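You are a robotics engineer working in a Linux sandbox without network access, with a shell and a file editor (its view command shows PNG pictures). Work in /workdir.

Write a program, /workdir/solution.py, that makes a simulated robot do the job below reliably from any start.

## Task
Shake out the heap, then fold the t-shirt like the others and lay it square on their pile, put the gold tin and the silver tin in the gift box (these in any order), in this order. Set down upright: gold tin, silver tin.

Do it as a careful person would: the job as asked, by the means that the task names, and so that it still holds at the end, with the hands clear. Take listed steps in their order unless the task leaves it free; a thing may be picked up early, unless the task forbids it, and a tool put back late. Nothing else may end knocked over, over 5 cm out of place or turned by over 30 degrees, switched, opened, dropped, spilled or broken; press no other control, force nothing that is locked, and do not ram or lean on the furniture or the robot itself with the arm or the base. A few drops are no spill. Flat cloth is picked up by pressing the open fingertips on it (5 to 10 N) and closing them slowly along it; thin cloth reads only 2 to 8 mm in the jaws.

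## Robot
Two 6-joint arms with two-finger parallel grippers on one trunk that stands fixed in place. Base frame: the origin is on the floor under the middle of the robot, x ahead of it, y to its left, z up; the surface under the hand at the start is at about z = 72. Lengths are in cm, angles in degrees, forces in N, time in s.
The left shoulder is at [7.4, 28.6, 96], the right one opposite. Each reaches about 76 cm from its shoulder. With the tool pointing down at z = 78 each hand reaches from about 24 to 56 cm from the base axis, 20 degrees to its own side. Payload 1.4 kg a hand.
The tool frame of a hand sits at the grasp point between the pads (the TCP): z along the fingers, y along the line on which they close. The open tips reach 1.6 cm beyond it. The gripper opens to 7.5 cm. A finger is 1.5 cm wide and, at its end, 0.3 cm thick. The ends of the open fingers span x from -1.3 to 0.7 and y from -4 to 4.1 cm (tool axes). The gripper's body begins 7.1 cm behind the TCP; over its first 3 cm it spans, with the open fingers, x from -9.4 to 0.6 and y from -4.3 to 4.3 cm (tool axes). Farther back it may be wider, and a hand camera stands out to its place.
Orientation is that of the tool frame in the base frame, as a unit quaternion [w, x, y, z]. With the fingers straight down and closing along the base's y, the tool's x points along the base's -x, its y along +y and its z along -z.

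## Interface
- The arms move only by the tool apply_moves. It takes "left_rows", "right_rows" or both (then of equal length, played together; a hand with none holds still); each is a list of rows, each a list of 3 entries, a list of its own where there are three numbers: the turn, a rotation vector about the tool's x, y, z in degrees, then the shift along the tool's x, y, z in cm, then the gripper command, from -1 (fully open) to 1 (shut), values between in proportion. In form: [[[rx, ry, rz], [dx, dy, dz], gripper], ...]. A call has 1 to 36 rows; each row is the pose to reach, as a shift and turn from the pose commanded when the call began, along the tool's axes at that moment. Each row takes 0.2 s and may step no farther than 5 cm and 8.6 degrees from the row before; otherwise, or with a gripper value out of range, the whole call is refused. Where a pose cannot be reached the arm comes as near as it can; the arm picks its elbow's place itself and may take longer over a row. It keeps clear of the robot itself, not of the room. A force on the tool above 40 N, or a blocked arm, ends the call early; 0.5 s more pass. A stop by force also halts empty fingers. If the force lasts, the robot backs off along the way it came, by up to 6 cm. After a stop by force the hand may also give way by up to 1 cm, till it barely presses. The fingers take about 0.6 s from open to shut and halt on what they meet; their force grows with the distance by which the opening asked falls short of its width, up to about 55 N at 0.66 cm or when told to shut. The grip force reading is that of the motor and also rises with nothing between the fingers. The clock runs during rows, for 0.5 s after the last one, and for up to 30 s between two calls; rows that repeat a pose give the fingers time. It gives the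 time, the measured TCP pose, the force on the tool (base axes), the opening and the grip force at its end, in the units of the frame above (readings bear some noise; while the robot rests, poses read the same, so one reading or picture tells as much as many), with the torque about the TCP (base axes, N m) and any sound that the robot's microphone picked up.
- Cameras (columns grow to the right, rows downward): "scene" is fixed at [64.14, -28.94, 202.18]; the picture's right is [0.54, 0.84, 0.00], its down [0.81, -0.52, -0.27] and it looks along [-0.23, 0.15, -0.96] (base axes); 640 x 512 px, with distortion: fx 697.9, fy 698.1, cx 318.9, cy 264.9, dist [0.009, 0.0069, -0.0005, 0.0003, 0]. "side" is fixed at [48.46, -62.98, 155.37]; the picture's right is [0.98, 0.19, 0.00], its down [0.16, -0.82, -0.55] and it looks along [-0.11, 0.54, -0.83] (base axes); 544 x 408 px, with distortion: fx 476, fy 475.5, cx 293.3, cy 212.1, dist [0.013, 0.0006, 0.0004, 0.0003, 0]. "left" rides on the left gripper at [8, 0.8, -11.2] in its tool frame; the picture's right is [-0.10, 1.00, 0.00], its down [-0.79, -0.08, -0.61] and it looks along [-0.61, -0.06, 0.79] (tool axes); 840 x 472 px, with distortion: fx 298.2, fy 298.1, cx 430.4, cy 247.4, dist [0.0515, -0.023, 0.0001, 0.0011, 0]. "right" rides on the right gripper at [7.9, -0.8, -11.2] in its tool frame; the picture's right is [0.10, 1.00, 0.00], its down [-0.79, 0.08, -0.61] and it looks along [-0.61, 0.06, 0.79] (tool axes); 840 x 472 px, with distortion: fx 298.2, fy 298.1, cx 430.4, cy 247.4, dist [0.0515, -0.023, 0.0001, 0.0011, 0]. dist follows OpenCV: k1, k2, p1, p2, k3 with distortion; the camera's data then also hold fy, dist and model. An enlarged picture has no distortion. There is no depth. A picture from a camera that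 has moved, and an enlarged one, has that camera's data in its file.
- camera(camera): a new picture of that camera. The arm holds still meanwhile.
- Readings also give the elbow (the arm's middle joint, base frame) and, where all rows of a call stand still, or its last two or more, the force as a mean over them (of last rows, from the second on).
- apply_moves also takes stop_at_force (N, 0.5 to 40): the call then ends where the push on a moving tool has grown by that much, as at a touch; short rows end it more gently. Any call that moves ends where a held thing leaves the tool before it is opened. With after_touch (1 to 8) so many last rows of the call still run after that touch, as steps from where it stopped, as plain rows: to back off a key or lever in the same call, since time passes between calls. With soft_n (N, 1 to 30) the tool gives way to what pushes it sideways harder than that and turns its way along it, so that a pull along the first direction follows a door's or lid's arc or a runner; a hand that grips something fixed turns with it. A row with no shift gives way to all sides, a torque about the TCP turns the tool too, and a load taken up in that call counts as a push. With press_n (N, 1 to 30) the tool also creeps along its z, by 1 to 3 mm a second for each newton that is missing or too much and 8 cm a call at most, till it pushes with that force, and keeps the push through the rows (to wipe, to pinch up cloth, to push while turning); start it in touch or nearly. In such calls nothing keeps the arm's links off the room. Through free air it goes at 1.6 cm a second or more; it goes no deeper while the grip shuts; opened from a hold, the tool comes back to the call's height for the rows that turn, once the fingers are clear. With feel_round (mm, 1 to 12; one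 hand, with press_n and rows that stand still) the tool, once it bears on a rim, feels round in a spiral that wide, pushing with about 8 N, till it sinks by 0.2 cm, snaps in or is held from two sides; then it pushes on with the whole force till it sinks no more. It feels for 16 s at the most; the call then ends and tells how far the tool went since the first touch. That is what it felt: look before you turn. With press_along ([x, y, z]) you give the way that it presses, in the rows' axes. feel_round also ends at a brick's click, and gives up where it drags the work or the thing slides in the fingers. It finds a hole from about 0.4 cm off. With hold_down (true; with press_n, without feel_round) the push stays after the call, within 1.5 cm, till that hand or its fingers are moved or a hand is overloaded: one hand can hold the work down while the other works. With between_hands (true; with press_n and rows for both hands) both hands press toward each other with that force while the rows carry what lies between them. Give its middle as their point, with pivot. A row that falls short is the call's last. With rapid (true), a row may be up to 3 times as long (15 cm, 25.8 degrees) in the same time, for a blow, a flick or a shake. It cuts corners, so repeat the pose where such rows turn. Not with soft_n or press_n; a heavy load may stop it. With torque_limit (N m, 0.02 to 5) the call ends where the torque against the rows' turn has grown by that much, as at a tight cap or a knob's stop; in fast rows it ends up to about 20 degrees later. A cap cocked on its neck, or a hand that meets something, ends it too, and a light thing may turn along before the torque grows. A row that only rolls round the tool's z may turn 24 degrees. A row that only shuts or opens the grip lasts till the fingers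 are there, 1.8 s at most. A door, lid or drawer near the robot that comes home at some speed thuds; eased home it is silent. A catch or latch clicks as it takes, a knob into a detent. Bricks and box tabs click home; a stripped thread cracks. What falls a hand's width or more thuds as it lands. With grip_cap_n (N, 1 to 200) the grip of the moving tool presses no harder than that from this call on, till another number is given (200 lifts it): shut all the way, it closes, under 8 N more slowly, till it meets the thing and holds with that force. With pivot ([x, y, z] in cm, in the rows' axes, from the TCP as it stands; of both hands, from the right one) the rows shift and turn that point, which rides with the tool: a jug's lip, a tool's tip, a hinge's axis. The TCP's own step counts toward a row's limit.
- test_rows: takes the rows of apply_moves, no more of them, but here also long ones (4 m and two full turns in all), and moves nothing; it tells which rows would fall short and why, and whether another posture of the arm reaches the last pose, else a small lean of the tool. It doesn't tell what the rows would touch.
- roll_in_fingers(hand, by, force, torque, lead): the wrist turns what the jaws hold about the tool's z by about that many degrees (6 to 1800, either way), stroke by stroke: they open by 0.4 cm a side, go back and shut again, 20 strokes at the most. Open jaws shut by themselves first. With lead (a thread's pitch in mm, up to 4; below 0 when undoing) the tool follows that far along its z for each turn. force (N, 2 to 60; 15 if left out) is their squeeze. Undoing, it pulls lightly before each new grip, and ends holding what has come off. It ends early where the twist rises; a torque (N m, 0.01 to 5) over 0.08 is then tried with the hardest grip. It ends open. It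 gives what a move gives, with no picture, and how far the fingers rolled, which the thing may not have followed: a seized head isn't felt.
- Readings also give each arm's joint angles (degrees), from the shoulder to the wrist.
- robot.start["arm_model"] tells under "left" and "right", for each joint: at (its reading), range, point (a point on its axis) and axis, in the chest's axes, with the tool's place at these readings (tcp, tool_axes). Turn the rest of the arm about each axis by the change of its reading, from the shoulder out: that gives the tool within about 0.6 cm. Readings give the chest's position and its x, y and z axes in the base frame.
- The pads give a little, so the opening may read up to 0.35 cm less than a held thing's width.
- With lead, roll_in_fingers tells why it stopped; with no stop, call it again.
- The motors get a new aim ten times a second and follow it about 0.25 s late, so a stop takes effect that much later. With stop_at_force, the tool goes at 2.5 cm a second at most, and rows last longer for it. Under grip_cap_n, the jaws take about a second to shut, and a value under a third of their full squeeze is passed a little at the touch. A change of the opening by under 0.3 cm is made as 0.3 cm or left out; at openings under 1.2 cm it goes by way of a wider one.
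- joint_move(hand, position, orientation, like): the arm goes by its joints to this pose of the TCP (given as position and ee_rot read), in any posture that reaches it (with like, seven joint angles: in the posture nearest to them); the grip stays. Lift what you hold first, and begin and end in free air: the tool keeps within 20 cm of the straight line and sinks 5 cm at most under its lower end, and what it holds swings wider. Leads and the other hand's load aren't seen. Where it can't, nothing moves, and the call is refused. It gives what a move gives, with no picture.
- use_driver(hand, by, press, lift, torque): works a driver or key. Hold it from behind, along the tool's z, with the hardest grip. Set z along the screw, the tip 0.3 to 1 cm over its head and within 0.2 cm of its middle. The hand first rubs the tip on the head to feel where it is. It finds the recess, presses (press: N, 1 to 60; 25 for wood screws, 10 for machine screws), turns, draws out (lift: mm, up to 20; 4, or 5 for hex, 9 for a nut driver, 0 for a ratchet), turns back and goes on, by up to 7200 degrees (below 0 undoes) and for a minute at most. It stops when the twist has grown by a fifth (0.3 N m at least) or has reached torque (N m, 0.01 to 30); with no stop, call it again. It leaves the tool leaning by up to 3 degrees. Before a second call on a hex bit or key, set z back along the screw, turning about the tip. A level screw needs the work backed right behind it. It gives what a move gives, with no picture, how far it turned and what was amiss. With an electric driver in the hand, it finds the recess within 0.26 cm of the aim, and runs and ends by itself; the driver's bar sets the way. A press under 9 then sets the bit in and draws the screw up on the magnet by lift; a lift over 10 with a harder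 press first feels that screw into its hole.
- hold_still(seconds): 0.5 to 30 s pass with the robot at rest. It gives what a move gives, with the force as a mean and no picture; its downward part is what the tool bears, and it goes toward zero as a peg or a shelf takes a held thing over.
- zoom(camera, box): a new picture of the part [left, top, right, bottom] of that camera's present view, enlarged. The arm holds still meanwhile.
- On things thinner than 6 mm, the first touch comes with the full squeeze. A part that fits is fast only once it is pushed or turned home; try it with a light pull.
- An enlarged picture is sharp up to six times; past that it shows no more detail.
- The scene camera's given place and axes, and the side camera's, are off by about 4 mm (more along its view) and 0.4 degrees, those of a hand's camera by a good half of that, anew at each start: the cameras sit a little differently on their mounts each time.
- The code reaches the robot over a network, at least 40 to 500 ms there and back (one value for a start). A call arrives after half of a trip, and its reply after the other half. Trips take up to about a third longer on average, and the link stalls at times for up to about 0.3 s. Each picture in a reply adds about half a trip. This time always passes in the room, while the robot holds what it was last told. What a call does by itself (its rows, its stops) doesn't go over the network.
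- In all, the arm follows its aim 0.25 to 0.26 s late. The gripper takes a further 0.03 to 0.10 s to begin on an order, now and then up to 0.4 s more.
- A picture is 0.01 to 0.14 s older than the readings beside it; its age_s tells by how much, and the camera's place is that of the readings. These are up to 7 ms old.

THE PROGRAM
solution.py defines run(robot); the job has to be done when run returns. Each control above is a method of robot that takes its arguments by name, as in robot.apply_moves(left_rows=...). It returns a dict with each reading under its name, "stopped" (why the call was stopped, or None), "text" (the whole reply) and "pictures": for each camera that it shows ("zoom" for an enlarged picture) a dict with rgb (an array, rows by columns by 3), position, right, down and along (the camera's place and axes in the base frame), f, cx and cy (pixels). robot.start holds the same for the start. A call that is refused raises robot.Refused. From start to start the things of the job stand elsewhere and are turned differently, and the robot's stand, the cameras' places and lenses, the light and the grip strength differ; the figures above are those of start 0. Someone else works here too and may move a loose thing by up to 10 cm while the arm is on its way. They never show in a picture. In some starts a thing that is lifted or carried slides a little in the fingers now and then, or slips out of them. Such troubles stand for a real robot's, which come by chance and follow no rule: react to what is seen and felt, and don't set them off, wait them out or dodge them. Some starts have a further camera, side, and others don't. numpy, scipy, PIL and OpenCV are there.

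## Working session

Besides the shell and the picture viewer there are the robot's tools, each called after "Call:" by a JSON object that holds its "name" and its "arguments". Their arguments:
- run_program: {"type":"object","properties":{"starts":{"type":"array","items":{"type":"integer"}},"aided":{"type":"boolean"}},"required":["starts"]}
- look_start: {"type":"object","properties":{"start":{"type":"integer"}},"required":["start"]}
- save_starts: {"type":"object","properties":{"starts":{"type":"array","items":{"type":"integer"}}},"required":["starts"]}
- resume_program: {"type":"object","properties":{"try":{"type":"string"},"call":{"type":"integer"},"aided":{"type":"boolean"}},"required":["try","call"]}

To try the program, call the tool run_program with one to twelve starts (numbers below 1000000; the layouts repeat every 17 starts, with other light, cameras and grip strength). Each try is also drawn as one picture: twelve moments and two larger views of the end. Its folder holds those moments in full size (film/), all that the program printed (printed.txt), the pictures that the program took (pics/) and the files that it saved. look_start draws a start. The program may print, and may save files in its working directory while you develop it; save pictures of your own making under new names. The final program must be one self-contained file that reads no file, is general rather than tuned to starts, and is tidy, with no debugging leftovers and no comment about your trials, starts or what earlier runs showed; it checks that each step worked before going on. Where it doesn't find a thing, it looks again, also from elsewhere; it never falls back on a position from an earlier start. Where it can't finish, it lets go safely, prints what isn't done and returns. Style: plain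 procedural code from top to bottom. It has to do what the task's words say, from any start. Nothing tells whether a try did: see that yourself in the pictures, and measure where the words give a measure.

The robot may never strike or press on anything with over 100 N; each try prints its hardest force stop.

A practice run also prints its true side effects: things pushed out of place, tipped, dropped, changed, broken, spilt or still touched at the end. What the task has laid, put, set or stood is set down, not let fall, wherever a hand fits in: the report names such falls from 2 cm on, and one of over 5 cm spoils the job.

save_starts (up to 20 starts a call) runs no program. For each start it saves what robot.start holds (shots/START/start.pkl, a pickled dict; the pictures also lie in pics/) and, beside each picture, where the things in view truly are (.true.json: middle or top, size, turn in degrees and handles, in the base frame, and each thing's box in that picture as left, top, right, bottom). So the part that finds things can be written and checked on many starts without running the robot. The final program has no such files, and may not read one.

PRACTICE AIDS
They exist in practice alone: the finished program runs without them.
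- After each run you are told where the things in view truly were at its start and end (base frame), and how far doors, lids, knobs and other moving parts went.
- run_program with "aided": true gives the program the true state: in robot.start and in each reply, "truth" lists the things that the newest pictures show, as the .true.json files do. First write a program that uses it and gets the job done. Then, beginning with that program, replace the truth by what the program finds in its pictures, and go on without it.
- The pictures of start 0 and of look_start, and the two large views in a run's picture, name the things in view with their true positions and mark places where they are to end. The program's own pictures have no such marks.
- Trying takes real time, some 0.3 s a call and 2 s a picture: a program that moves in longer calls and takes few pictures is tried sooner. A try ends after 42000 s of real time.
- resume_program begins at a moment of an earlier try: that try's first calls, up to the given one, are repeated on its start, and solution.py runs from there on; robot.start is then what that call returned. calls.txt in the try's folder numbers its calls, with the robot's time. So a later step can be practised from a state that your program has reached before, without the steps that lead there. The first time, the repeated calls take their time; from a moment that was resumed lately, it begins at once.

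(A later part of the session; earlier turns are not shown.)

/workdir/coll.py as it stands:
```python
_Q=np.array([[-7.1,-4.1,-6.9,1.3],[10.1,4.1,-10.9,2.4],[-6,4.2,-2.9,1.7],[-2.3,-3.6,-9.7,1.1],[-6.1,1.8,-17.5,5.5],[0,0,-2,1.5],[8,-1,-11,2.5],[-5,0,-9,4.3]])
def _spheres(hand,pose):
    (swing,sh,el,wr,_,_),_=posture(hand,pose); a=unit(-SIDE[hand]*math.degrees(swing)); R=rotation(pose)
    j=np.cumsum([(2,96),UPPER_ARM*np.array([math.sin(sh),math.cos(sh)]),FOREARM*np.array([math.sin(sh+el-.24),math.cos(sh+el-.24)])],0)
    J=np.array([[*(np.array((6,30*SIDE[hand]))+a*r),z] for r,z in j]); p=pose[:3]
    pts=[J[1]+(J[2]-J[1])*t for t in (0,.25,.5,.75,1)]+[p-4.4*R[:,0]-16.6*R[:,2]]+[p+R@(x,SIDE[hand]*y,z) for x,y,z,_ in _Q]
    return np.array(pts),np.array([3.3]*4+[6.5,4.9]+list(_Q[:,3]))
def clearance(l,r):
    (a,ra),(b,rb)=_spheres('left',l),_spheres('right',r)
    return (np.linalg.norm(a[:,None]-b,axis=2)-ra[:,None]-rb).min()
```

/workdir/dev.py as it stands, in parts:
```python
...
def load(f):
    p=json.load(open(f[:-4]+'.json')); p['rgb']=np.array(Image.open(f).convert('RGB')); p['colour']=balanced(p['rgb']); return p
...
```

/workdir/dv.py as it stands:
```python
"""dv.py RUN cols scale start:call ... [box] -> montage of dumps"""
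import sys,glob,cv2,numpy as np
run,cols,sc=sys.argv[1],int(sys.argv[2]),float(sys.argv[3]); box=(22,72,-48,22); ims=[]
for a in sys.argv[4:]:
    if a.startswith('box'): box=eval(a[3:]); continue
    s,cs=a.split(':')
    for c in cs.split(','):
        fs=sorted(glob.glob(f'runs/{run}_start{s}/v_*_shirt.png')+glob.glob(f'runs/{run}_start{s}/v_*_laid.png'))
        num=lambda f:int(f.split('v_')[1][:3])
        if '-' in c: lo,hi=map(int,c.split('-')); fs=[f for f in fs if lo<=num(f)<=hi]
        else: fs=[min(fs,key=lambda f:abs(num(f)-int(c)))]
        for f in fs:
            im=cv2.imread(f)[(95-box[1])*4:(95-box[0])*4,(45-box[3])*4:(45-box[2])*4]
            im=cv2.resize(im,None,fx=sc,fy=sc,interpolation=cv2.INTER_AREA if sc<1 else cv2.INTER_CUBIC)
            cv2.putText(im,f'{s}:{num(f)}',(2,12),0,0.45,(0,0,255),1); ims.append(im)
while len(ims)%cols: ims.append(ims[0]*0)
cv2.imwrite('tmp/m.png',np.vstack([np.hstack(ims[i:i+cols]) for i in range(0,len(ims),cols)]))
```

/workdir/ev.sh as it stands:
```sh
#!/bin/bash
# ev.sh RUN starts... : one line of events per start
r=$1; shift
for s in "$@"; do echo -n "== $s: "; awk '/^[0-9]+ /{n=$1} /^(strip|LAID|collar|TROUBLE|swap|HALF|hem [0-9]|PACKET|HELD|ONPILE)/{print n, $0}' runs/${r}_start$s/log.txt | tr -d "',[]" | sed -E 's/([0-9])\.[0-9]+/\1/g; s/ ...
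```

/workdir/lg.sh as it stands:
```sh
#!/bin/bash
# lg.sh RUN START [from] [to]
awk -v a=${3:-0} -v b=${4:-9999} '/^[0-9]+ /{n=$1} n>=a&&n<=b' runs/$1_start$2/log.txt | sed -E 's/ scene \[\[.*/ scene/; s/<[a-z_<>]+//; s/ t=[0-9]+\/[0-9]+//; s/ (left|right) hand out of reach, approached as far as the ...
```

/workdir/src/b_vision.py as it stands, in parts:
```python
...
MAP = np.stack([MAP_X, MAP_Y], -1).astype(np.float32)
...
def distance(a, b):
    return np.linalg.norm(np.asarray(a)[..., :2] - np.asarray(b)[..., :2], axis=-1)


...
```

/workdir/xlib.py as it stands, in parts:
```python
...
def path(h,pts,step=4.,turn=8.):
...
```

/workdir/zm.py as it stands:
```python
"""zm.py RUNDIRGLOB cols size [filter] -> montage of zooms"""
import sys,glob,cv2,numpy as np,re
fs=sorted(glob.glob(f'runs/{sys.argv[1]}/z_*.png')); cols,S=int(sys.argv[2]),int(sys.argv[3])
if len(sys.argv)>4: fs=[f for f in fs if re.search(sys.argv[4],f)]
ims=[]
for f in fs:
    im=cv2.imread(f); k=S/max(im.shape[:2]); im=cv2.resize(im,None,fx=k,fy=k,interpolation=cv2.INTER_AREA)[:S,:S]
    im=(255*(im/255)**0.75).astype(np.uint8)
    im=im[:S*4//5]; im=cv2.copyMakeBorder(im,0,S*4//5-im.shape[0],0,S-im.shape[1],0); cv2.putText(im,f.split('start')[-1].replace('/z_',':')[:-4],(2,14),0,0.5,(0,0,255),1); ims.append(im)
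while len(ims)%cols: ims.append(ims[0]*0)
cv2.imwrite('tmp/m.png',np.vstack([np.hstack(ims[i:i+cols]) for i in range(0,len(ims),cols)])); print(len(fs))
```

```bash
cd /workdir; W=1500 ./ev.sh 048 0 4 7 8 9 10 11 12 13 15
```

```text
== 0: 34 st 25 H0:13 S3:4|44 st 48 S3:5 H1:1|55 L 50 H1:2 S3:5|70 L 44 S2:2 S3:5|87 L 32 H1:2 H0:4|87 collar 61 -17 0|91 hem 61 36 -17 181 {left: 57 -17 right: 56 -17}|97 HALF 38 -17 176 34 21 24 21|109 HALF 57 -11 18 34 23 25 23|127 PACKET 43 -3 -105 print -109 along -10 14 near -9 far 7 fill 88|211 HELD 0 -0 -0 2 0 by 0 0 0 4 12|217 HELD 0 0 2 2 0 by 0 0 0 2 10|223 HELD -0 0 0 1 -0 by 0 0 -1 1 9|231 ONPILE -0 -1 4 out 1 10 10 10 9|247 !! folding shirt onto pile fingers did not catch folded shirt|366 !! putting piles board back board with pile did not get to its pla
== 4: 36 st 23 H1:13 S3:6|47 st 41 S3:4 H1:3|58 st 45 H1:2 S3:6|70 L 47 S3:5 H1:2|85 L 38 S3:4 S2:3|103 L 32 H0:3 H1:3|103 collar 61 -20 9|109 swap H0:4|116 swap H1:2|125 L 32 H1:2 H0:4|125 collar 58 -17 2|129 hem 59 36 -14 174 {left: 51 -17 right: 51 -17}|136 HALF 36 -12 180 24 21 22 20|136 !! fold across shirt is crooked|148 st 35 S3:5 S2:4|159 st 47 H1:2 S2:12|171 L 47 S3:18 H1:5|187 L 45 S2:13 H0:7|202 L 38 H1:15 H0:7|219 L 52 H1:14 S3:58|233 !! hem was not found|242 st 67 S3:57 S2:9|251 L 58 S3:16 S2:60|265 L 55 H0:4 H0:58|278 L 52 H1:4 S2:49|307 L 56 H1:16 H1:56|315 !! hem was not found|324 st 77 S3:56 H1:12|333 L 67 S2:8 S3:65|346 L 67 H1:10 S3:65|359 L 56 S3:3 S3:60
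== 7: 36 st 24 H1:9 S2:3|47 st 48 S2:3 S3:1|59 L 52 S3:2 S2:3|77 L 32 H0:3 H1:2|77 collar 60 -14 0|83 swap H0:1|90 swap H1:5|99 L 32 H1:4 H0:5|99 collar 62 -13 26|104 L 32 H1:4 H0:5|104 collar 62 -13 26|104 !! shirt did not open out|113 st 50 H0:4 S2:6|124 st 44 S2:5 S3:2|135 L 44 S3:2 S2:6|153 L 32 H0:4 H1:2|153 collar 60 -16 1|159 swap H0:2|166 swap H1:1|175 L 32 H1:2 H0:6|175 collar 57 -13 0|179 hem 57 35 -13 179 {left: 50 -13 right: 50 -13}|186 HALF 35 -11 179 33 19 21 19|186 !! fold across shirt is crooked|198 st 48 S3:4 H1:5|209 st 44 H1:6 S3:11|221 L 48 S3:18 H1:6|238 L 51 S3:3 H1:5|256 L 52 S3:3 S2:4|274 L 32 H0:4 H1:2|274 collar 59 -14 0|280 swap H0:2|287 swap H1:5|296 L 32 H1:3 H0:3|296 collar 59 -13 0|300 hem 59 35 -14 184 {left: 54 -13 right: 52 -13}|307 HALF 35 -15 180 27 24 23 20|320 HALF 56 -9 22 29 24 26 25|339 !! chest does not lie flat|351 st 48 S3:13 H1:3|362 st 48 H1:1 S3:1|374 L 53 S3:2 H1:2|392 L 52 S3:2 S2:2
== 8: 31 st 33 S2:12 S3:3|41 st 46 S3:2 H1:6|52 L 50 H1:5 S3:2|68 L 52 S2:3 S3:3|86 L 32 H1:4 H0:2|86 collar 61 -17 0|90 hem 60 34 -16 180 {left: 58 -17 right: 57 -17}|96 HALF 37 -18 179 29 23 25 21|108 HALF 55 -9 18 33 24 26 24|126 !! chest does not lie flat|136 st 48 S3:9 H1:2|146 st 46 H1:2 S3:3|158 L 53 S3:3 H1:2|174 L 50 S3:3 S2:3|192 L 32 H0:3 H1:3|192 collar 61 -17 0|197 swap H0:3|204 swap H1:2|213 L 32 H1:2 H0:2|213 collar 62 -18 0|217 hem 62 37 -20 179 {left: 57 -18 right: 57 -18}|223 HALF 39 -18 181 28 22 24 21|235 HALF 56 -12 15 30 23 26 24|253 !! chest does not lie flat|263 st 47 S3:16 H1:5|273 st 46 H1:2 S3:2|285 L 53 S3:3 H1:2|301 L 51 S3:3 S2:3|317 !! a move was cut short|325 st 51 H1:3 S3:2|335 st 48 S3:3 H1:2|346 L 53 H1:3 S3:3
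== 9: 37 st 30 S2:11 H0:0|48 st 45 H0:2 S3:11|60 L 45 S3:18 H0:2|77 L 53 S2:2 H0:2|94 L 53 S2:2 S3:3|112 L 32 H1:3 H0:3|112 collar 63 -10 0|116 hem 63 37 -8 182 {left: 60 -10 right: 58 -10}|123 HALF 40 -7 176 33 22 25 22|136 HALF 58 -6 15 32 24 26 24|155 PACKET 42 0 -110 print -118 along -13 12 near -8 far 9 fill 78|212 HELD -0 -1 -10 0 0 by 0 0 0 4 12|218 HELD 0 -0 4 -0 1 by 1 0 6 1 10|226 ONPILE 0 0 4 out 2 9 9 9 11
== 10: 31 st 29 S2:13 S3:7|41 st 43 S3:6 S2:2|51 st 46 S2:2 H1:12|63 L 48 H0:12 S2:2|78 L 40 H1:3 S2:2|94 L 44 H1:3 S3:10|108 L 36 S2:9 S3:6|116 !! hem was not found|124 st 48 H1:1 S2:18|134 st 46 S2:23 H1:3|146 L 48 H1:4 S3:15|163 L 51 H0:3 S2:11|178 L 36 H0:3 H1:2|196 L 32 S3:3 S2:9|196 collar 49 -16 16|201 L 32 S3:3 S2:10|201 collar 50 -16 12|206 L 32 S3:3 S2:10|206 collar 49 -16 8|206 !! shirt did not open out|214 st 42 S2:11 H0:3|224 st 48 H0:2 S2:1|236 L 53 S2:3 H0:2|252 L 52 S2:4 S3:2|270 L 32 H1:3 H0:3|270 collar 62 -13 0|274 hem 62 37 -13 178 {left: 57 -13 right: 59 -13}|280 HALF 39 -13 178 34 21 24 22|292 HALF 57 -8 20 34 24 26 24|310 PACKET 42 -2 -111 print -116 along -11 15 near -8 far 7 fill 87|474 !! folding shirt onto pile board with pile did not get to its plac
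== 11: 32 st 26 H1:8 S2:1|42 st 45 S2:1 S3:0|53 L 44 S3:3 S2:1|69 L 44 S3:10 S2:1|93 L 32 H0:6 H1:3|93 collar 56 -17 0|98 swap H0:5|105 swap H1:2|114 L 32 H1:3 H0:7|114 collar 60 -20 6|118 hem 60 37 -19 175 {left: 53 -20 right: 53 -20}|124 HALF 37 -18 172 20 20 23 21|124 !! fold across shirt is crooked|134 st 46 H0:4 S2:8|144 st 45 S2:7 H0:1|155 L 48 H0:4 S2:7|171 L 44 S3:2 S2:7|195 L 32 H0:5 H1:4|195 collar 59 -20 0|200 swap H0:5|207 swap H1:1|216 L 32 H1:3 H0:3|216 collar 59 -17 12|221 L 32 H1:4 H0:3|221 collar 60 -18 7|225 hem 60 38 -15 174 {left: 53 -18 right: 53 -18}|231 HALF 39 -15 165 29 18 21 22|231 !! fold across shirt is crooked|241 st 47 H0:5 S2:2|251 st 45 S2:3 H0:4|263 L 50 H0:4 S2:3|281 L 52 S3:3 S2:3|299 L 32 H0:3 H1:2|299 collar 64 -18 0|304 swap H0:2|311 swap H1:4|320 L 32 H1:4 H0:2|320 collar 62 -15 12|325 L 32 H1:4 H0:2|325 collar 61 -17 3|329 hem 61 39 -14 179 {left: 54 -17 right: 54 -17}|335 HALF 41 -8 179 30 19 20 20|335 !! fold across shirt is crooked|345 st 47 S3:4 H1:1|355 st 42 H1:2 S3:10|365 st 42 S3:11 H1:1|378 L 52 H1:3 S3:14|394 L 42 H0:4 S3:15
== 12: 43 st 22 H1:16 S3:3|53 st 47 S3:5 H1:1|64 L 52 H1:1 S3:5|80 L 43 S2:2 S3:5|98 L 32 H1:2 H0:2|98 collar 60 -10 1|102 hem 60 34 -7 177 {left: 55 -10 right: 57 -10}|108 HALF 37 -10 180 34 21 24 22|120 HALF 57 -5 22 33 24 26 23|138 PACKET 43 2 -106 print -107 along -11 15 near -9 far 8 fill 89|208 !! folding shirt onto pile chest is not on top
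== 13: 32 st 27 H1:9 S2:1|42 st 47 S2:2 S3:1|52 L 48 S3:2 S2:2|69 L 32 H0:2 H1:3|69 collar 61 -20 0|74 swap H0:1|81 swap H1:3|89 L 32 H1:3 H0:3|89 collar 62 -15 0|93 hem 62 39 -15 182 {left: 55 -15 right: 55 -15}|99 HALF 39 -15 184 26 21 23 19|99 !! fold across shirt is crooked|109 st 47 S3:3 H1:1|119 st 47 H1:2 S3:16|130 L 53 S3:12 H1:2|144 L 39 S3:10 S2:2|160 L 50 S3:13 H1:13|174 L 42 S2:3 H1:14|182 !! hem was not found|190 st 46 S3:14 H0:5|200 st 44 H1:9 S3:2|211 L 49 S3:3 H1:9|227 L 44 S3:3 S2:3|244 L 32 H0:4 H1:3|244 collar 62 -18 0|249 swap H0:0|256 swap H1:1|264 L 32 H1:2 H0:2|264 collar 60 -15 0|268 hem 60 38 -14 182 {left: 53 -15 right: 53 -15}|274 HALF 38 -14 180 28 20 21 19|274 !! fold across shirt is crooked|284 st 49 H0:1 S2:6|294 st 50 S2:4 H0:1|305 L 54 H0:2 S2:5|321 L 48 S3:3 S2:5|338 L 32 H0:3 H1:4|338 collar 62 -18 0|343 swap H0:1|350 swap H1:1|358 L 32 H1:3 H0:2|358 collar 63 -17 0|362 hem 64 40 -14 179 {left: 56 -17 right: 57 -17}|368 HALF 40 -16 180 32 21 22 20
== 15: 35 st 29 S2:12 S3:1|45 st 48 S3:2 S2:1|56 L 52 S2:1 S3:2|73 L 32 H1:3 H0:3|73 collar 59 -8 0|77 hem 59 34 -8 179 {left: 55 -8 right: 55 -8}|83 HALF 36 -8 178 33 22 24 21|95 HALF 57 -6 15 33 23 25 23|113 PACKET 43 1 -123 print -126 along -11 14 near -9 far 7 fill 87|206 HELD 0 0 -7 1 -0 by 0 0 0 4 12|212 HELD -0 0 -1 1 0 by -0 0 4 4 10|218 HELD -0 -0 -2 -1 0 by -0 0 5 4 9|226 ONPILE 0 -0 -2 out 1 9 8 7 10
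```

```bash
cd /workdir; python3 zm.py '048_start*' 4 400 'laid|pile' ; ls runs/048_start{0,9,15,12}/z_*
```

```text
10
runs/048_start0/z_129_packet_scene.png
runs/048_start0/z_197_pile_scene.png
runs/048_start0/z_211_held_scene.png
runs/048_start0/z_217_held_scene.png
runs/048_start0/z_223_held_scene.png
runs/048_start0/z_229_laid_scene.png
runs/048_start0/z_231_laid_side.png
runs/048_start12/z_140_packet_scene.png
runs/048_start12/z_194_pile_scene.png
runs/048_start12/z_208_held_scene.png
runs/048_start15/z_115_packet_scene.png
runs/048_start15/z_192_pile_scene.png
runs/048_start15/z_206_held_scene.png
runs/048_start15/z_212_held_scene.png
runs/048_start15/z_218_held_scene.png
runs/048_start15/z_224_laid_scene.png
runs/048_start15/z_226_laid_side.png
runs/048_start9/z_157_packet_scene.png
runs/048_start9/z_198_pile_scene.png
runs/048_start9/z_212_held_scene.png
runs/048_start9/z_218_held_scene.png
runs/048_start9/z_224_laid_scene.png
runs/048_start9/z_226_laid_side.png
```

View /workdir/tmp/m.png

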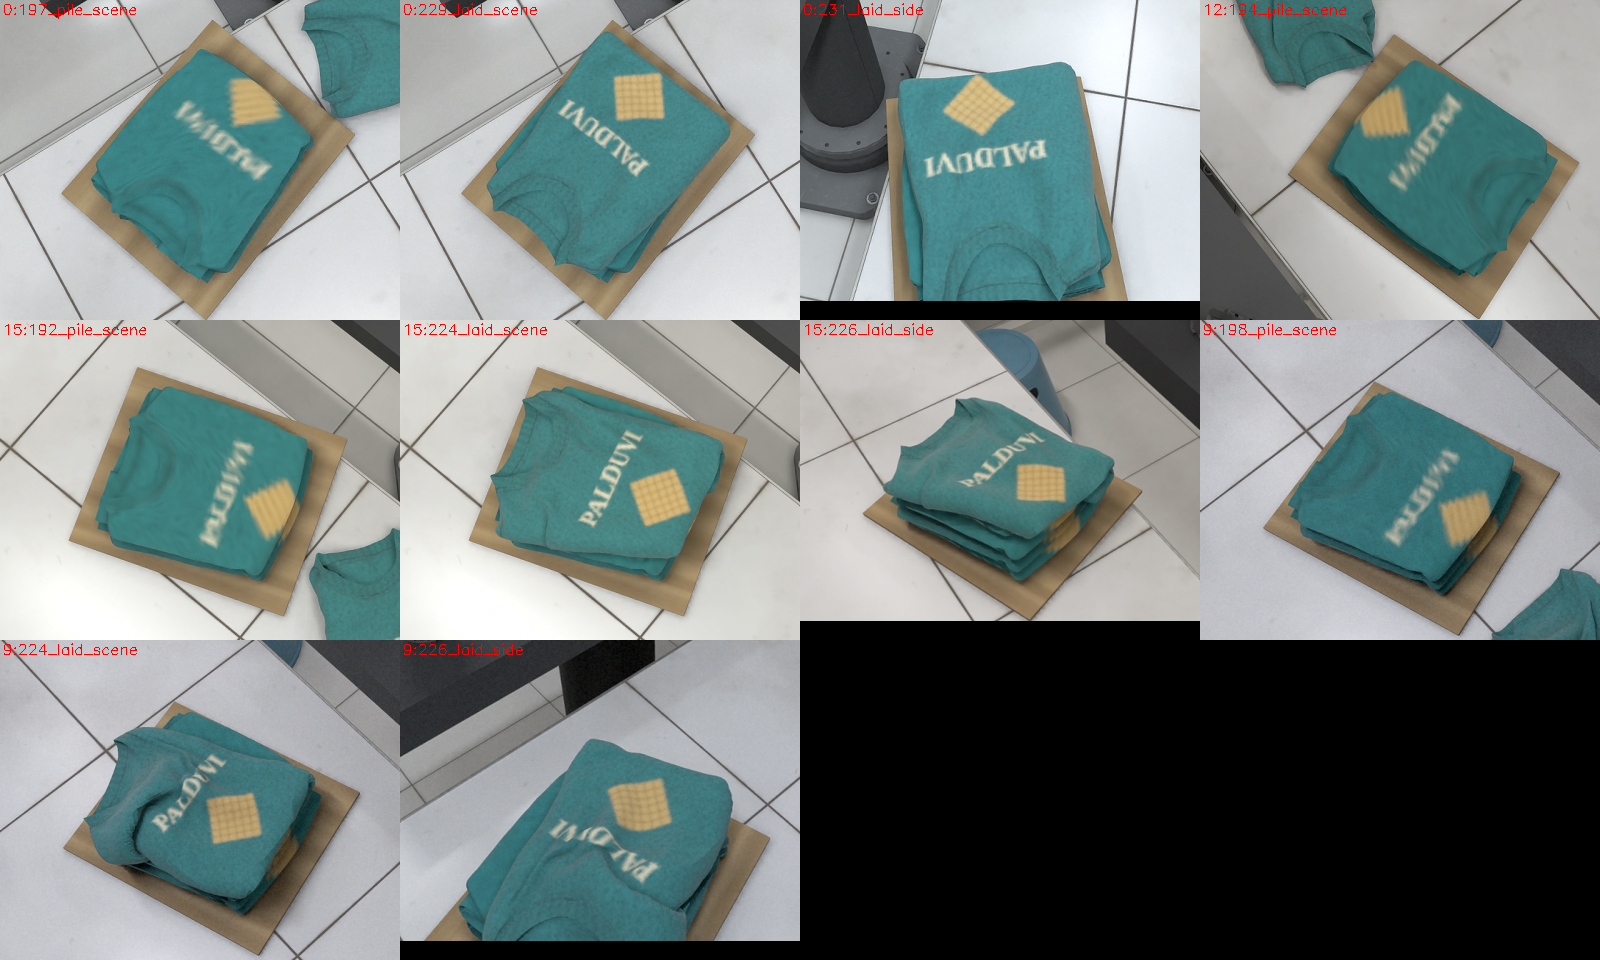

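```bash
cd /workdir; python3 zm.py '048_start*' 5 330 'packet|held'; grep -h -A0 -E '^(PACKET|HELD|ONPILE|TRUE|pile )' runs/048_start{0,9,15,12}/log.txt | cut -c1-600
```

```text
14
PACKET [43.2, -3.8] -105.86 print -109.86 along -10.9 14.62 near -9.88 far 7.57 fill 88.82
--
pile [42.4, -36.5] -70.37 [[43.2, -36.2], -67.46]
--
HELD [0.3, -0.5] -0.84 [2.25, 0.25] by [0.0, 0.0] 0 4.0 12.5
--
HELD [0.1, 0.1] 2.99 [2.0, 0.75] by [0.4, 0.5] 0.5 2.81 10.1
--
HELD [-0.2, 0.2] 0.6 [1.0, -0.25] by [0.3, 0.5] -1.29 1.78 9.0
--
ONPILE [-0.6, -1.5] 4.0 out 1.02 [10.0, 10.0, 10.5, 9.0]
TRUE {'name': 'teal promo t-shirt', 'centre': [41.8, -34.8, 80.0], 'corners': [[53.5, -44.3, 81.0], [47.2, -21.1, 79.9], [29.0, -27.8, 81.6], [37.2, -50.2, 79.7]], 'top_z': 82.6, 'own_corners': [[46.3, -41.9, 79.1], [46.0, -41.3, 80.0], [47.4, -33.5, 79.7], [38.9, -37.7, 78.9]], 'lies_open': 0.28, 'neck': [45.0, -48.2, 79.0]} [[[41.9, -36.8], -160.0], [[42.6, -37.1], -159.0], [[42.1, -36.9], -162.0]]
--
PACKET [42.3, 0.3] -110.25 print -118.25 along -13.58 12.56 near -8.51 far 9.13 fill 78.7
--
pile [41.4, -31.3] -72.44 [[41.2, -30.5], -71.45]
--
HELD [-0.5, -1.8] -10.89 [0.0, 0.5] by [0.0, 0.0] 0 4.0 12.5
--
HELD [0.9, -0.3] 4.23 [-0.5, 1.25] by [1.8, 0.1] 6.53 1.0 10.36
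--
ONPILE [0.7, 0.1] 4.03 out 2.19 [9.25, 9.75, 9.25, 11.75]
TRUE {'name': 'teal promo t-shirt', 'centre': [42.2, -29.8, 80.4], 'corners': [[53.0, -39.0, 79.9], [44.6, -16.8, 81.1], [29.2, -23.7, 80.1], [42.5, -45.1, 79.8]], 'top_z': 84.6, 'own_corners': [[41.9, -35.9, 79.4], [43.1, -36.5, 81.3], [45.6, -28.0, 80.0], [39.2, -32.7, 78.9]], 'lies_open': 0.24, 'neck': [47.7, -41.4, 79.0]} [[[41.0, -31.5], -162.0], [[41.9, -31.9], -161.0], [[41.4, -31.6], -163.0]]
--
PACKET [43.7, 1.1] -123.03 print -126.53 along -11.35 14.15 near -9.36 far 7.37 fill 87.98
--
pile [42.7, -30.4] -69.96 [[43.0, -30.2], -68.35]
--
HELD [0.5, 0.2] -7.29 [1.75, -0.25] by [0.0, 0.0] 0 4.0 12.5
--
HELD [-0.2, 0.1] -1.03 [1.75, 0.5] by [-0.4, 0.4] 4.38 4.7 10.66
--
HELD [-0.0, -0.5] -2.48 [-1.75, 0.0] by [-0.3, 0.1] 5.0 4.06 9.0
--
ONPILE [0.1, -0.5] -2.86 out 1.66 [9.5, 8.75, 7.25, 10.5]
TRUE {'name': 'teal promo t-shirt', 'centre': [42.8, -29.4, 80.5], 'corners': [[56.1, -36.1, 79.5], [44.2, -16.8, 81.5], [29.7, -22.0, 80.7], [41.2, -44.6, 80.8]], 'top_z': 83.7, 'own_corners': [[50.6, -37.7, 79.0], [45.9, -32.4, 80.8], [44.5, -28.5, 80.8], [42.8, -35.8, 79.3]], 'lies_open': 0.26, 'neck': [45.5, -42.3, 78.9]} [[[42.6, -30.7], -160.0], [[43.3, -31.1], -159.0], [[42.8, -30.8], -161.0]]
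--
PACKET [43.5, 2.0] -106.79 print -107.29 along -11.02 15.47 near -9.39 far 8.57 fill 89.41
--
pile [40.9, -30.7] -75.11 [[40.8, -31.0], -78.81]
```

View /workdir/tmp/m.png

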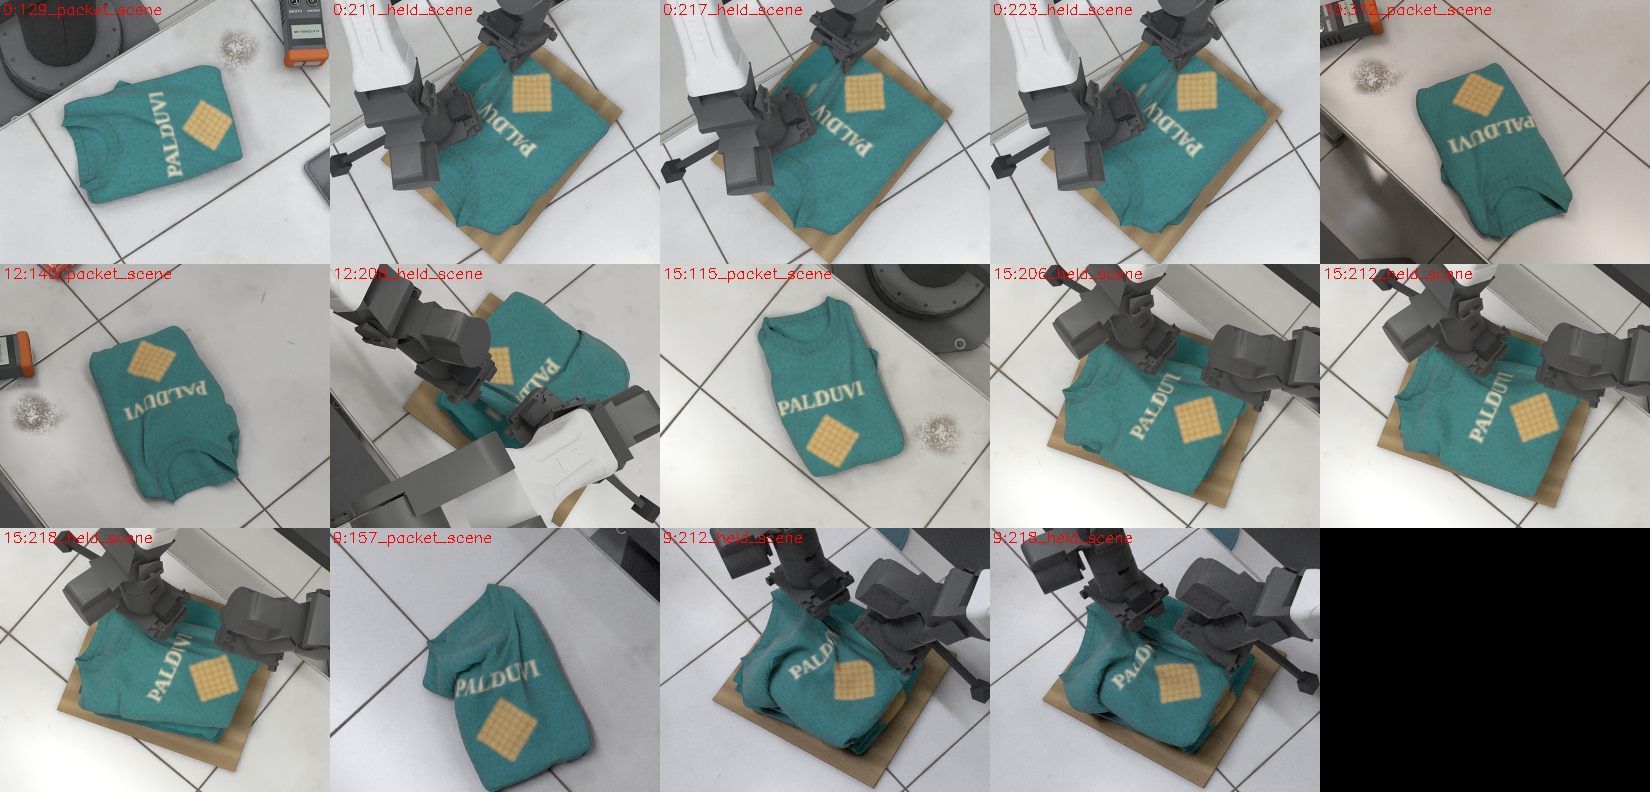

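```bash
cd /workdir; python3 dv.py 048 6 1.0 13:69-99 11:93-124 7:153-186 4:103-136 0:87-97 12:98-108 'box(22,75,-45,22)'; python3 -c "
import cv2; print(cv2.imread('tmp/m.png').shape)"
```

```text
(1000, 1680, 3)
```

View /workdir/tmp/m.png

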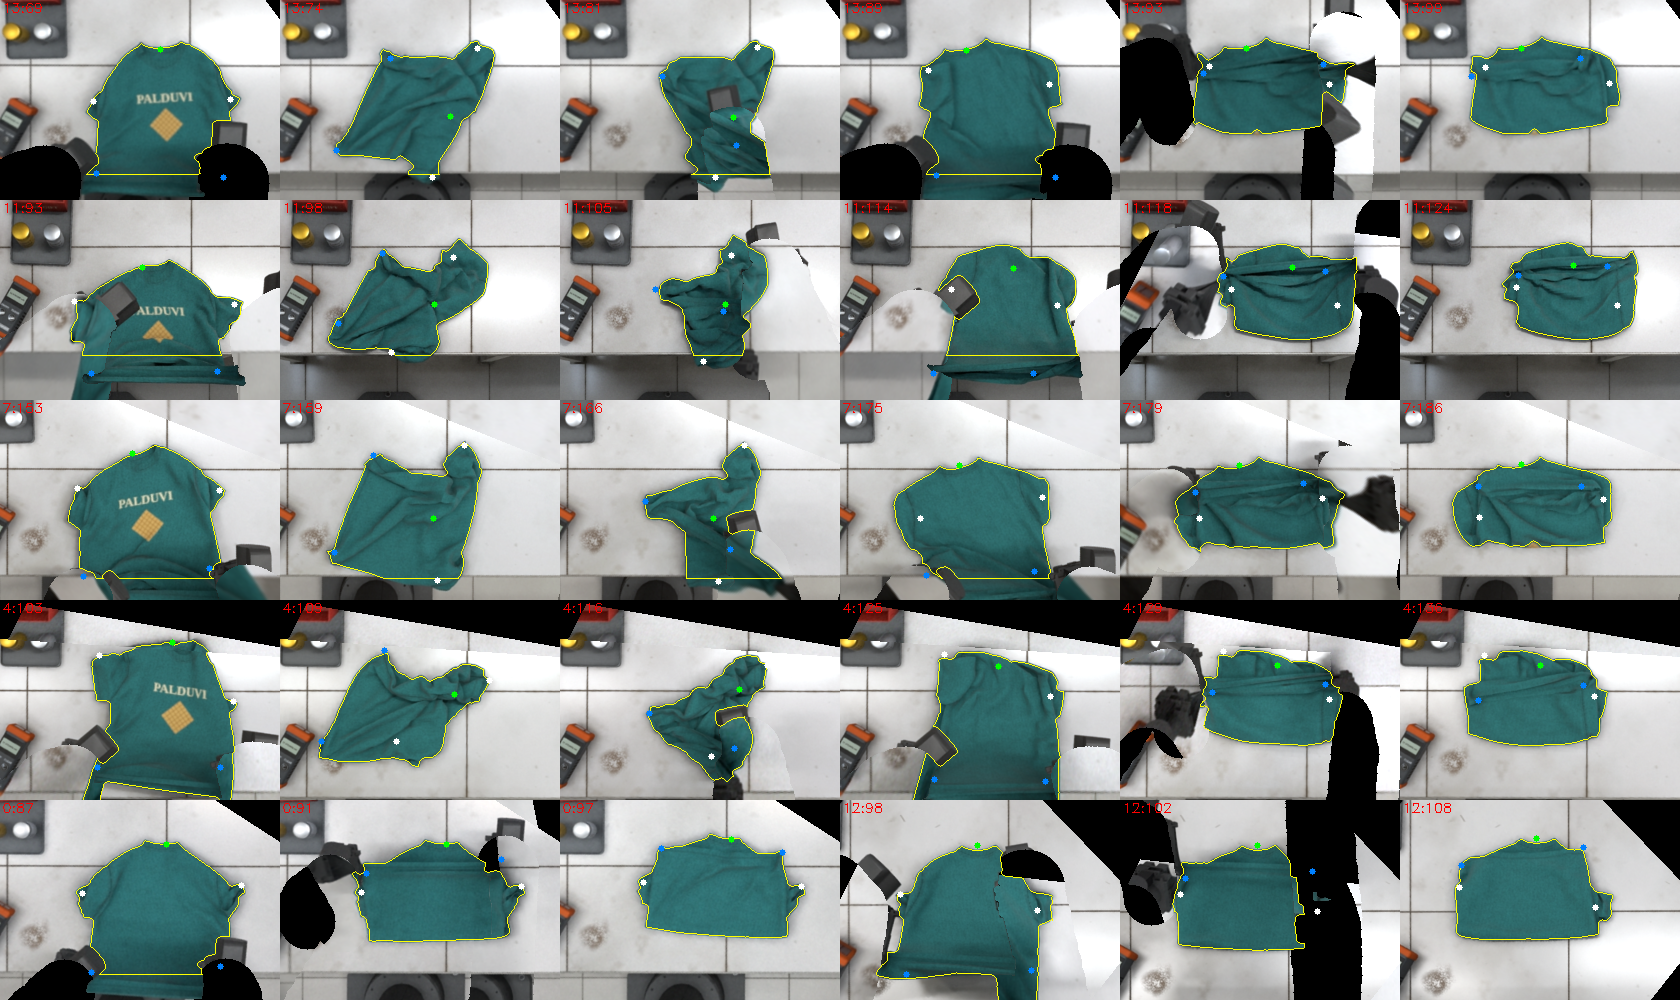

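```bash
cd /workdir; cat dev.py; python3 dv.py 048 7 0.8 0:70 8:68 9:94 10:252 12:80 15:56 4:85 7:59 7:135 7:256 8:174 8:301 11:53 11:69 11:171 11:281 13:52 13:227 13:321 13:144 10:108 'box(18,75,-48,22)'
```

```text
import os,json,glob,sys,pickle
import numpy as np, cv2
from PIL import Image
for _f in sorted(glob.glob('/workdir/src/[a-e]_*.py')): exec(open(_f).read())
def log(*a): LOGS.append(a)
LOGS=[]
def dump(*a,**k): pass
def load(f):
    p=json.load(open(f[:-4]+'.json')); p['rgb']=np.array(Image.open(f).convert('RGB')); p['colour']=balanced(p['rgb']); return p
def truth(n,cam='*'):
    t=sum([(lambda j: j if isinstance(j,list) else j['things'])(json.load(open(f))) for f in glob.glob(f'/workdir/shots/{n}/pics/000_{cam}.true.json')],[])
    return {x['name']:x for x in t if 'centre' in x}
SHOTS=sorted(int(d) for d in os.listdir('/workdir/shots'))
def fine(p,z,box,k=12):
    X_,Y_=np.meshgrid(np.arange(box[1],box[0],-1/k),np.arange(box[3],box[2],-1/k),indexing='ij')
    px=project(p,np.dstack([X_,Y_,np.full_like(X_,z)]))
    im=cv2.remap(p['rgb'],np.nan_to_num(px,nan=-99).astype(np.float32),None,cv2.INTER_CUBIC)[:,:,::-1].copy()
    for x in range(int(np.ceil(box[0]/5))*5,box[1],5):
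        r=int((box[1]-x)*k); im[min(r,len(im)-1),::4]=(0,0,255); cv2.putText(im,str(x),(0,r),0,0.4,(0,0,255))
    for y in range(int(np.ceil(box[2]/5))*5,box[3],5):
        c=min(int((box[3]-y)*k),im.shape[1]-1); im[::4,c]=(0,0,255); cv2.putText(im,str(y),(c,10),0,0.4,(0,0,255))
    return im
def corners_of(c,a,size): return turned(np.array([(1,1),(1,-1),(-1,-1),(-1,1)])*np.array(size)/2,a)+c
def show(view,lines=(),masks=(),box=(20,80,-60,25),text='',points=()):
    im=np.clip(np.nan_to_num(view)*215,0,255).astype(np.uint8)[:,:,::-1].copy()
    px=lambda p:(int((p[1]+110)*PIXELS),int((p[0]+40)*PIXELS))
    for m,c in zip(masks,((0,255,255),(255,0,255),(0,128,255))):
        cv2.drawContours(im,cv2.findContours(m.astype(np.uint8),cv2.RETR_LIST,cv2.CHAIN_APPROX_NONE)[0],-1,c,1)
    for P in lines: cv2.polylines(im,[np.array([px(p) for p in P])],True,(0,0,255),1)
    for p in points:
        if p is not None: cv2.circle(im,px(p),3,(0,0,255),-1)
    a,b=px((box[0],box[2])),px((box[1],box[3]))
    im=im[a[1]:b[1],a[0]:b[0]][::-1,::-1].copy()
    cv2.putText(im,text,(2,12),0,0.42,(255,0,0),1); return im
def tile(ims,cols,out='/workdir/tmp/m.png',scale=1):
    h=max(i.shape[0] for i in ims); w=max(i.shape[1] for i in ims)
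    ims=[cv2.copyMakeBorder(i,0,h-i.shape[0],0,w-i.shape[1],0) for i in ims]
    while len(ims)%cols: ims.append(np.zeros_like(ims[0]))
    im=np.vstack([np.hstack(ims[i:i+cols]) for i in range(0,len(ims),cols)])
    cv2.imwrite(out,cv2.resize(im,None,fx=scale,fy=scale,interpolation=cv2.INTER_AREA))
exec(open('/workdir/coll.py').read())
def load_hand(f,hand='right',opening=7.5):
    """a hand picture with the gripper blanked (pose rebuilt from the camera's)"""
    p=load(f); s=SIDE[hand]
    C=np.array([[-0.10*s,1,0],[-0.79,-0.08*s,-0.61],[-0.61,-0.06*s,0.79]]).T
    W=np.array([p['right'],p['down'],p['along']]).T
    R=Rotation.from_matrix(W@np.linalg.inv(C)); q=R.as_quat()
    reading[hand+'_ee_rot']=[q[3],*q[:3]]; reading[hand+'_position']=(np.array(p['position'])-R.apply([8,0.8*s,-11.2])).tolist(); reading[hand+'_grip_width']=opening
    blank_gripper(p,hand); take_measured_pose(hand); return p
def pic_of(run,s,call):
    """the file of the picture taken at my log index"""
    import re
    cams=[int(l.split()[0]) for l in open(f'/workdir/runs/{run}_start{s}/log.txt') if re.match(r'\d+ \S* ?(scene|side|left|right)( |$)',l)]
    fs=[f for f in sorted(glob.glob(f'/workdir/runs/{run}_start{s}/pics/*.png')) if '/000_' not in f]
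    return fs[cams.index(call)]
def state_of(run,s,call):
    f=max(x for x in glob.glob(f'/workdir/runs/{run}_start{s}/d_*.pkl') if int(x.split('d_')[-1][:3])<=call)
    d=pickle.load(open(f,'rb')); v=np.full((*MAP_X.shape,3),np.nan,np.float32); v[200:540,140:620]=d['view']
    place.update(d['place']); aimed.update(d['aimed']); reading.update(d['reading'])
    zone=(MAP_X>place['edge']-1)&(depth_in(MAP,*place['pile'][:2],BOARD_SIZE)<-1)
    return v,patches((cloth_colour(v)|badge(v))&zone,60)[0],d['truth']
START=0
```

View /workdir/tmp/m.png

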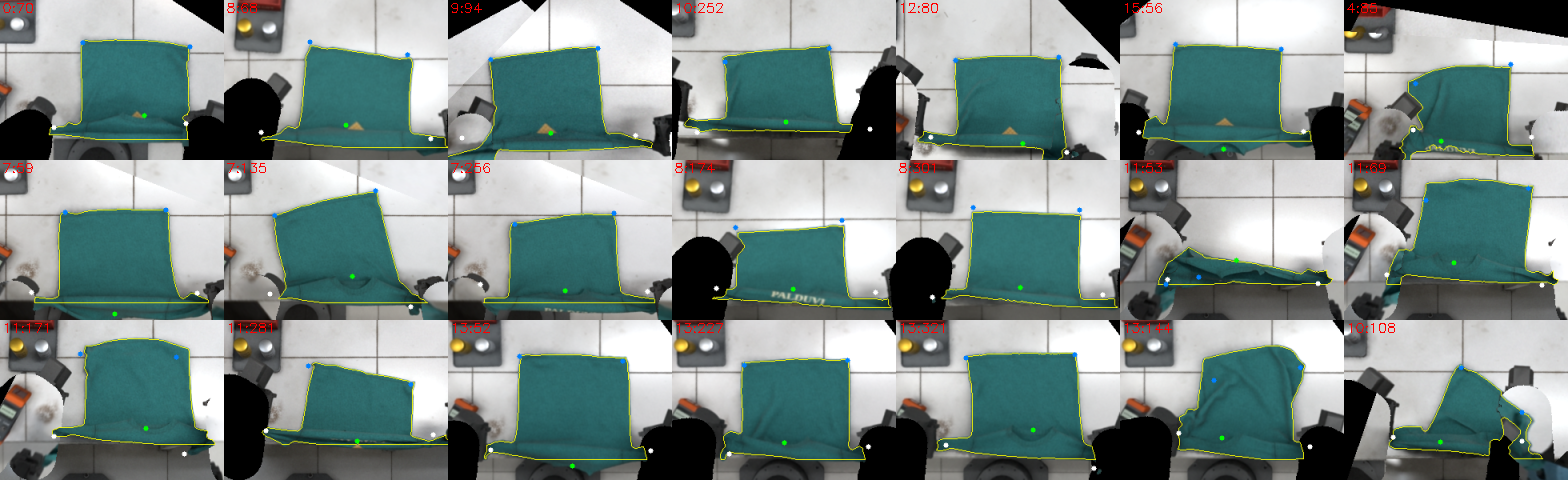

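```bash
cd /workdir; cat > tmp/rd.py <<'E'
import sys; sys.path.insert(0,'/workdir')
from dev import *
for s in map(int,sys.argv[2:]):
    last=None; out=[]
    for f in sorted(glob.glob(f'runs/{sys.argv[1]}_start{s}/d_*.pkl')):
        d=pickle.load(open(f,'rb')); v=np.float32(d['view']); M=MAP[200:540,140:620]
        r,g,b=np.moveaxis(v,-1,0); m=(r>1.7*g)&(g>1.5*b)&(r>0.3)&(M[...,1]>0)&(M[...,0]<56)
        p=M[m]
        c=p[p[:,1]<p[:,1].min()+5].mean(0) if len(p)>20 else np.array([0,0])
        if last is None or distance(c,last)>1.5: out.append('%s:(%.0f,%.0f)'%(f.split('d_')[-1][:3],*c)); last=c
    print(s,'edge %.0f middle %.0f'%(d['place']['edge'],d['place']['middle']),' '.join(out))
E
python3 tmp/rd.py 048 0 4 7 8 9 10 11 12 13 15
```

```text
0 edge 29 middle -17 009:(44,21) 091:(41,25) 097:(44,21) 196:(45,19)
4 edge 22 middle -17 009:(38,16) 219:(39,19) 251:(0,0) 278:(38,17) 307:(0,0) 324:(22,31) 333:(28,18) 359:(29,21)
7 edge 28 middle -14 009:(44,21) 059:(42,21) 179:(42,18) 186:(44,21) 300:(42,18) 307:(44,21)
8 edge 26 middle -17 008:(43,15) 052:(0,0) 086:(43,15) 126:(17,17) 158:(0,0) 174:(17,18) 192:(0,0) 197:(17,18) 213:(0,0) 217:(17,18) 285:(0,0) 325:(17,18) 346:(0,0)
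9 edge 19 middle -10 009:(33,31) 197:(34,28)
10 edge 29 middle -14 008:(46,4) 025:(46,26) 063:(0,0) 124:(46,26) 146:(0,0) 214:(46,26) 236:(0,0) 274:(45,24)
11 edge 34 middle -17 009:(50,14) 053:(47,15) 093:(50,14) 118:(47,15) 124:(50,14) 155:(0,0) 171:(47,15) 195:(50,14) 221:(49,15) 231:(50,14) 263:(0,0) 299:(50,14) 325:(49,15) 329:(47,18) 335:(50,14) 378:(0,0) 394:(47,15)
12 edge 18 middle -10 009:(34,20) 064:(0,0) 080:(33,21) 138:(31,20) 193:(30,18) 207:(0,0)
13 edge 29 middle -17 009:(45,15) 093:(32,22) 099:(45,15) 268:(32,22) 274:(45,15)
15 edge 28 middle -10 009:(44,25) 077:(45,27) 083:(44,26) 113:(33,28) 205:(34,27)
```

```bash
cd /workdir; W=200 ./lg.sh 048 15 95 113; W=200 ./lg.sh 048 8 108 126; python3 dv.py 048 6 1.0 15:95,113 8:108,126,235,253 7:320,339 9:136,155 0:109,127 12:120,138 10:292,310 'box(18,75,-35,35)'
```

```text
95 see_shirt scene
HALF [57.2, -6.1] 15.47 33.61 [23.12, 25.38, 23.12]
word [2.4, 13.6] 198.45 195.47
side line [55.2, 2.8] [47.6, -10.2]
96 pinch l 51.8,1.9,78.8,15,22,0 e1.0,0.5,1.5 3° F1,-1,1 w7.46
97 measure_misfit left
misfit left [52.4, 2.0] [0.8, 0.2] 33.85
98 pinch l 52.5,2.1,77.0,15,22,0 e0.2,-0.0,0.1 3° F0,0,1 w6.97
99 pinch l 52.5,2.1,76.3,15,22,0 e-0.2,0.3,-0.9 2° F-0,1,0 w0.48
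100 carry l 52.6,3.3,75.2,-65,32,55 e-0.0,-0.3,0.5 4° F-3,-0,1 w0.47
101 pinch r 36.4,-2.4,78.8,15,22,0 e-0.1,-0.6,-1.1 2° F-0,0,1 w7.49
102 measure_misfit right
misfit right [36.9, -2.2] [-0.8, -2.2] 16.2
103 pinch r 35.6,-4.6,77.0,15,22,0 e-0.7,-0.4,-1.0 4° F1,1,-0 w7.00
104 pinch r 35.6,-4.6,76.3,15,22,0 e-0.0,-0.0,-0.3 3° F0,1,-1 w0.74
105 carry l 48.2,10.7,100.6,-55,38,115 e-0.8,-0.7,-1.0 4° F2,-0,0 w0.46 | r 40.2,-4.8,100.8,60,17,-0 e0.8,0.9,0.5 3° F-3,-3,-2 w0.73
106 carry l 44.1,12.6,109.1,-55,38,130 e-0.4,-0.1,-0.4 3° F-0,0,-1 w0.46 | r 39.6,-5.6,109.2,51,29,24 e0.5,0.2,-0.4 4° F2,1,0 w0.73
107 carry l 61.5,8.0,89.6,-55,38,130 e0.1,0.3,1.8 3° F-2,-1,0 w0.46 | r 57.1,-10.4,89.6,65,33,10 e-0.9,0.1,0.7 2° F-1,0,-0 w0.72
108 carry l 40.8,13.5,77.1,-55,38,130 e2.1,-0.4,-0.1 5° F3,-2,1 w0.46 | r 36.8,-4.6,77.3,90,17,-15 e0.5,-0.3,-0.2 1° F0,1,0 w0.72
109 carry l 40.7,13.1,75.8,-55,38,130 e1.9,-0.0,1.4 10° F3,-2,5 w0.44 | r 37.0,-4.1,76.0,90,17,-15 e0.2,-0.2,1.0 1° F1,0,0 w0.72
110 leave_folded l 36.2,14.0,76.4,-55,38,130 e3.5,-0.4,2.5 22° F8,-3,10 w4.88 | r 32.6,-2.7,76.6,96,17,-21 e-0.9,-0.7,-1.2 3° F1,0,0 w5.03
111 leave_folded l 41.7,13.7,84.9,-55,38,130 e-7.2,1.1,-5.3 3° F-0,-0,-2 w4.99 | r 33.7,-3.4,81.5,96,17,-21 e-0.3,0.2,-0.5 4° F-1,-1,-0 w5.02
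112 park l 26.0,42.0,100.0,31,6,0 e0.1,-0.4,0.3 2° F0,0,0 w4.99 | r 22.0,-54.0,100.0,-56,8,0 e0.3,-0.0,-0.4 2° F-1,2,-1 w5.02
113 see_shirt scene
word [2.4, 11.2] -126.53 -105
PACKET [43.7, 1.1] -123.03 print -126.53 along -11.35 14.15 near -9.36 far 7.37 fill 87.98
108 see_shirt scene
HALF [55.3, -9.5] 18.91 33.43 [24.25, 26.12, 24.5]
word [2.6, 13.7] 201.37 198.91
side line [52.4, -0.0] [44.7, -13.8]
109 pinch l 49.0,-1.2,78.8,19,22,0 e0.9,-0.3,2.1 2° F1,-2,1 w7.49
110 measure_misfit left
misfit left [49.6, -1.0] [2.8, -0.8] 31.21
111 pinch l 51.8,-1.9,77.0,19,24,0 e-0.3,0.0,-0.9 1° F1,-0,-0 w6.99
112 pinch l 51.8,-1.9,76.3,19,24,0 e-0.2,0.3,-0.6 1° F2,-1,-1 w0.76
113 carry l 51.9,-0.7,75.2,-65,32,55 e0.3,-0.2,1.0 2° F-3,1,-0 w0.72
114 pinch r 33.9,-6.4,78.8,19,22,0 e0.3,0.1,1.0 1° F0,1,-0 w7.49
115 measure_misfit right
misfit right [34.5, -6.2] [1.5, -1.2] 12.47
116 pinch r 35.4,-7.6,77.0,19,22,0 e-0.1,0.1,0.0 1° F0,0,0 w6.99
117 pinch r 35.4,-7.6,76.3,19,22,0 e-0.2,-0.4,-0.9 0° F0,-1,-1 w0.61
118 carry l 48.2,4.0,100.6,-55,38,115 e-0.4,0.0,-1.4 1° F1,-1,0 w0.72 | r 40.2,-11.5,100.8,52,17,8 e-0.3,-0.0,0.4 0° F-2,-1,-1 w0.61
119 carry l 44.1,5.9,109.1,-55,38,130 e-0.2,-0.1,-0.3 1° F0,0,0 w0.72 | r 39.6,-12.2,109.2,43,27,32 e0.5,0.3,-0.7 1° F1,0,-1 w0.61
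120 carry l 61.4,1.3,89.5,-55,42,130 e-0.0,0.0,2.3 2° F0,-1,-1 w0.72 | r 57.2,-17.0,89.8,58,25,17 e-0.6,-0.0,0.9 0° F-1,1,1 w0.61
121 carry l 40.8,6.8,77.1,-55,38,129 e2.3,-0.8,0.3 6° F3,-2,2 w0.72 | r 36.8,-11.3,77.3,82,17,-7 e0.8,0.0,-0.5 1° F1,1,0 w0.61
122 carry l 40.7,6.3,75.8,-55,38,128 e1.8,-0.4,1.8 12° F5,-1,5 w0.72 | r 36.9,-10.9,76.0,82,17,-7 e0.1,-0.0,0.4 1° F1,1,1 w0.61
123 leave_folded l 36.2,7.3,76.4,-55,38,126 e1.2,-0.6,0.8 15° F6,-2,9 w5.02 | r 32.6,-9.4,76.6,88,17,-13 e-0.5,-0.4,-0.6 1° F1,0,-1 w5.02
124 leave_folded l 39.4,6.7,83.1,-55,38,126 e-5.4,2.1,-4.9 1° F-0,-0,-1 w5.02 | r 34.0,-9.9,82.1,88,17,-13 e-0.3,0.2,-0.2 1° F0,0,-0 w5.02
    TEXT  heard: thud, thud
125 park l 26.0,42.0,100.0,31,6,0 e-0.1,-0.3,0.2 1° F-1,-0,-1 w5.02 | r 22.0,-54.0,100.0,-56,8,0 e0.4,0.2,0.6 1° F0,1,-1 w5.02
    TEXT  heard: click, click
126 see_shirt scene
word [2.5, 7.2] -118.09 -105
TROUBLE the chest does not lie flat
```

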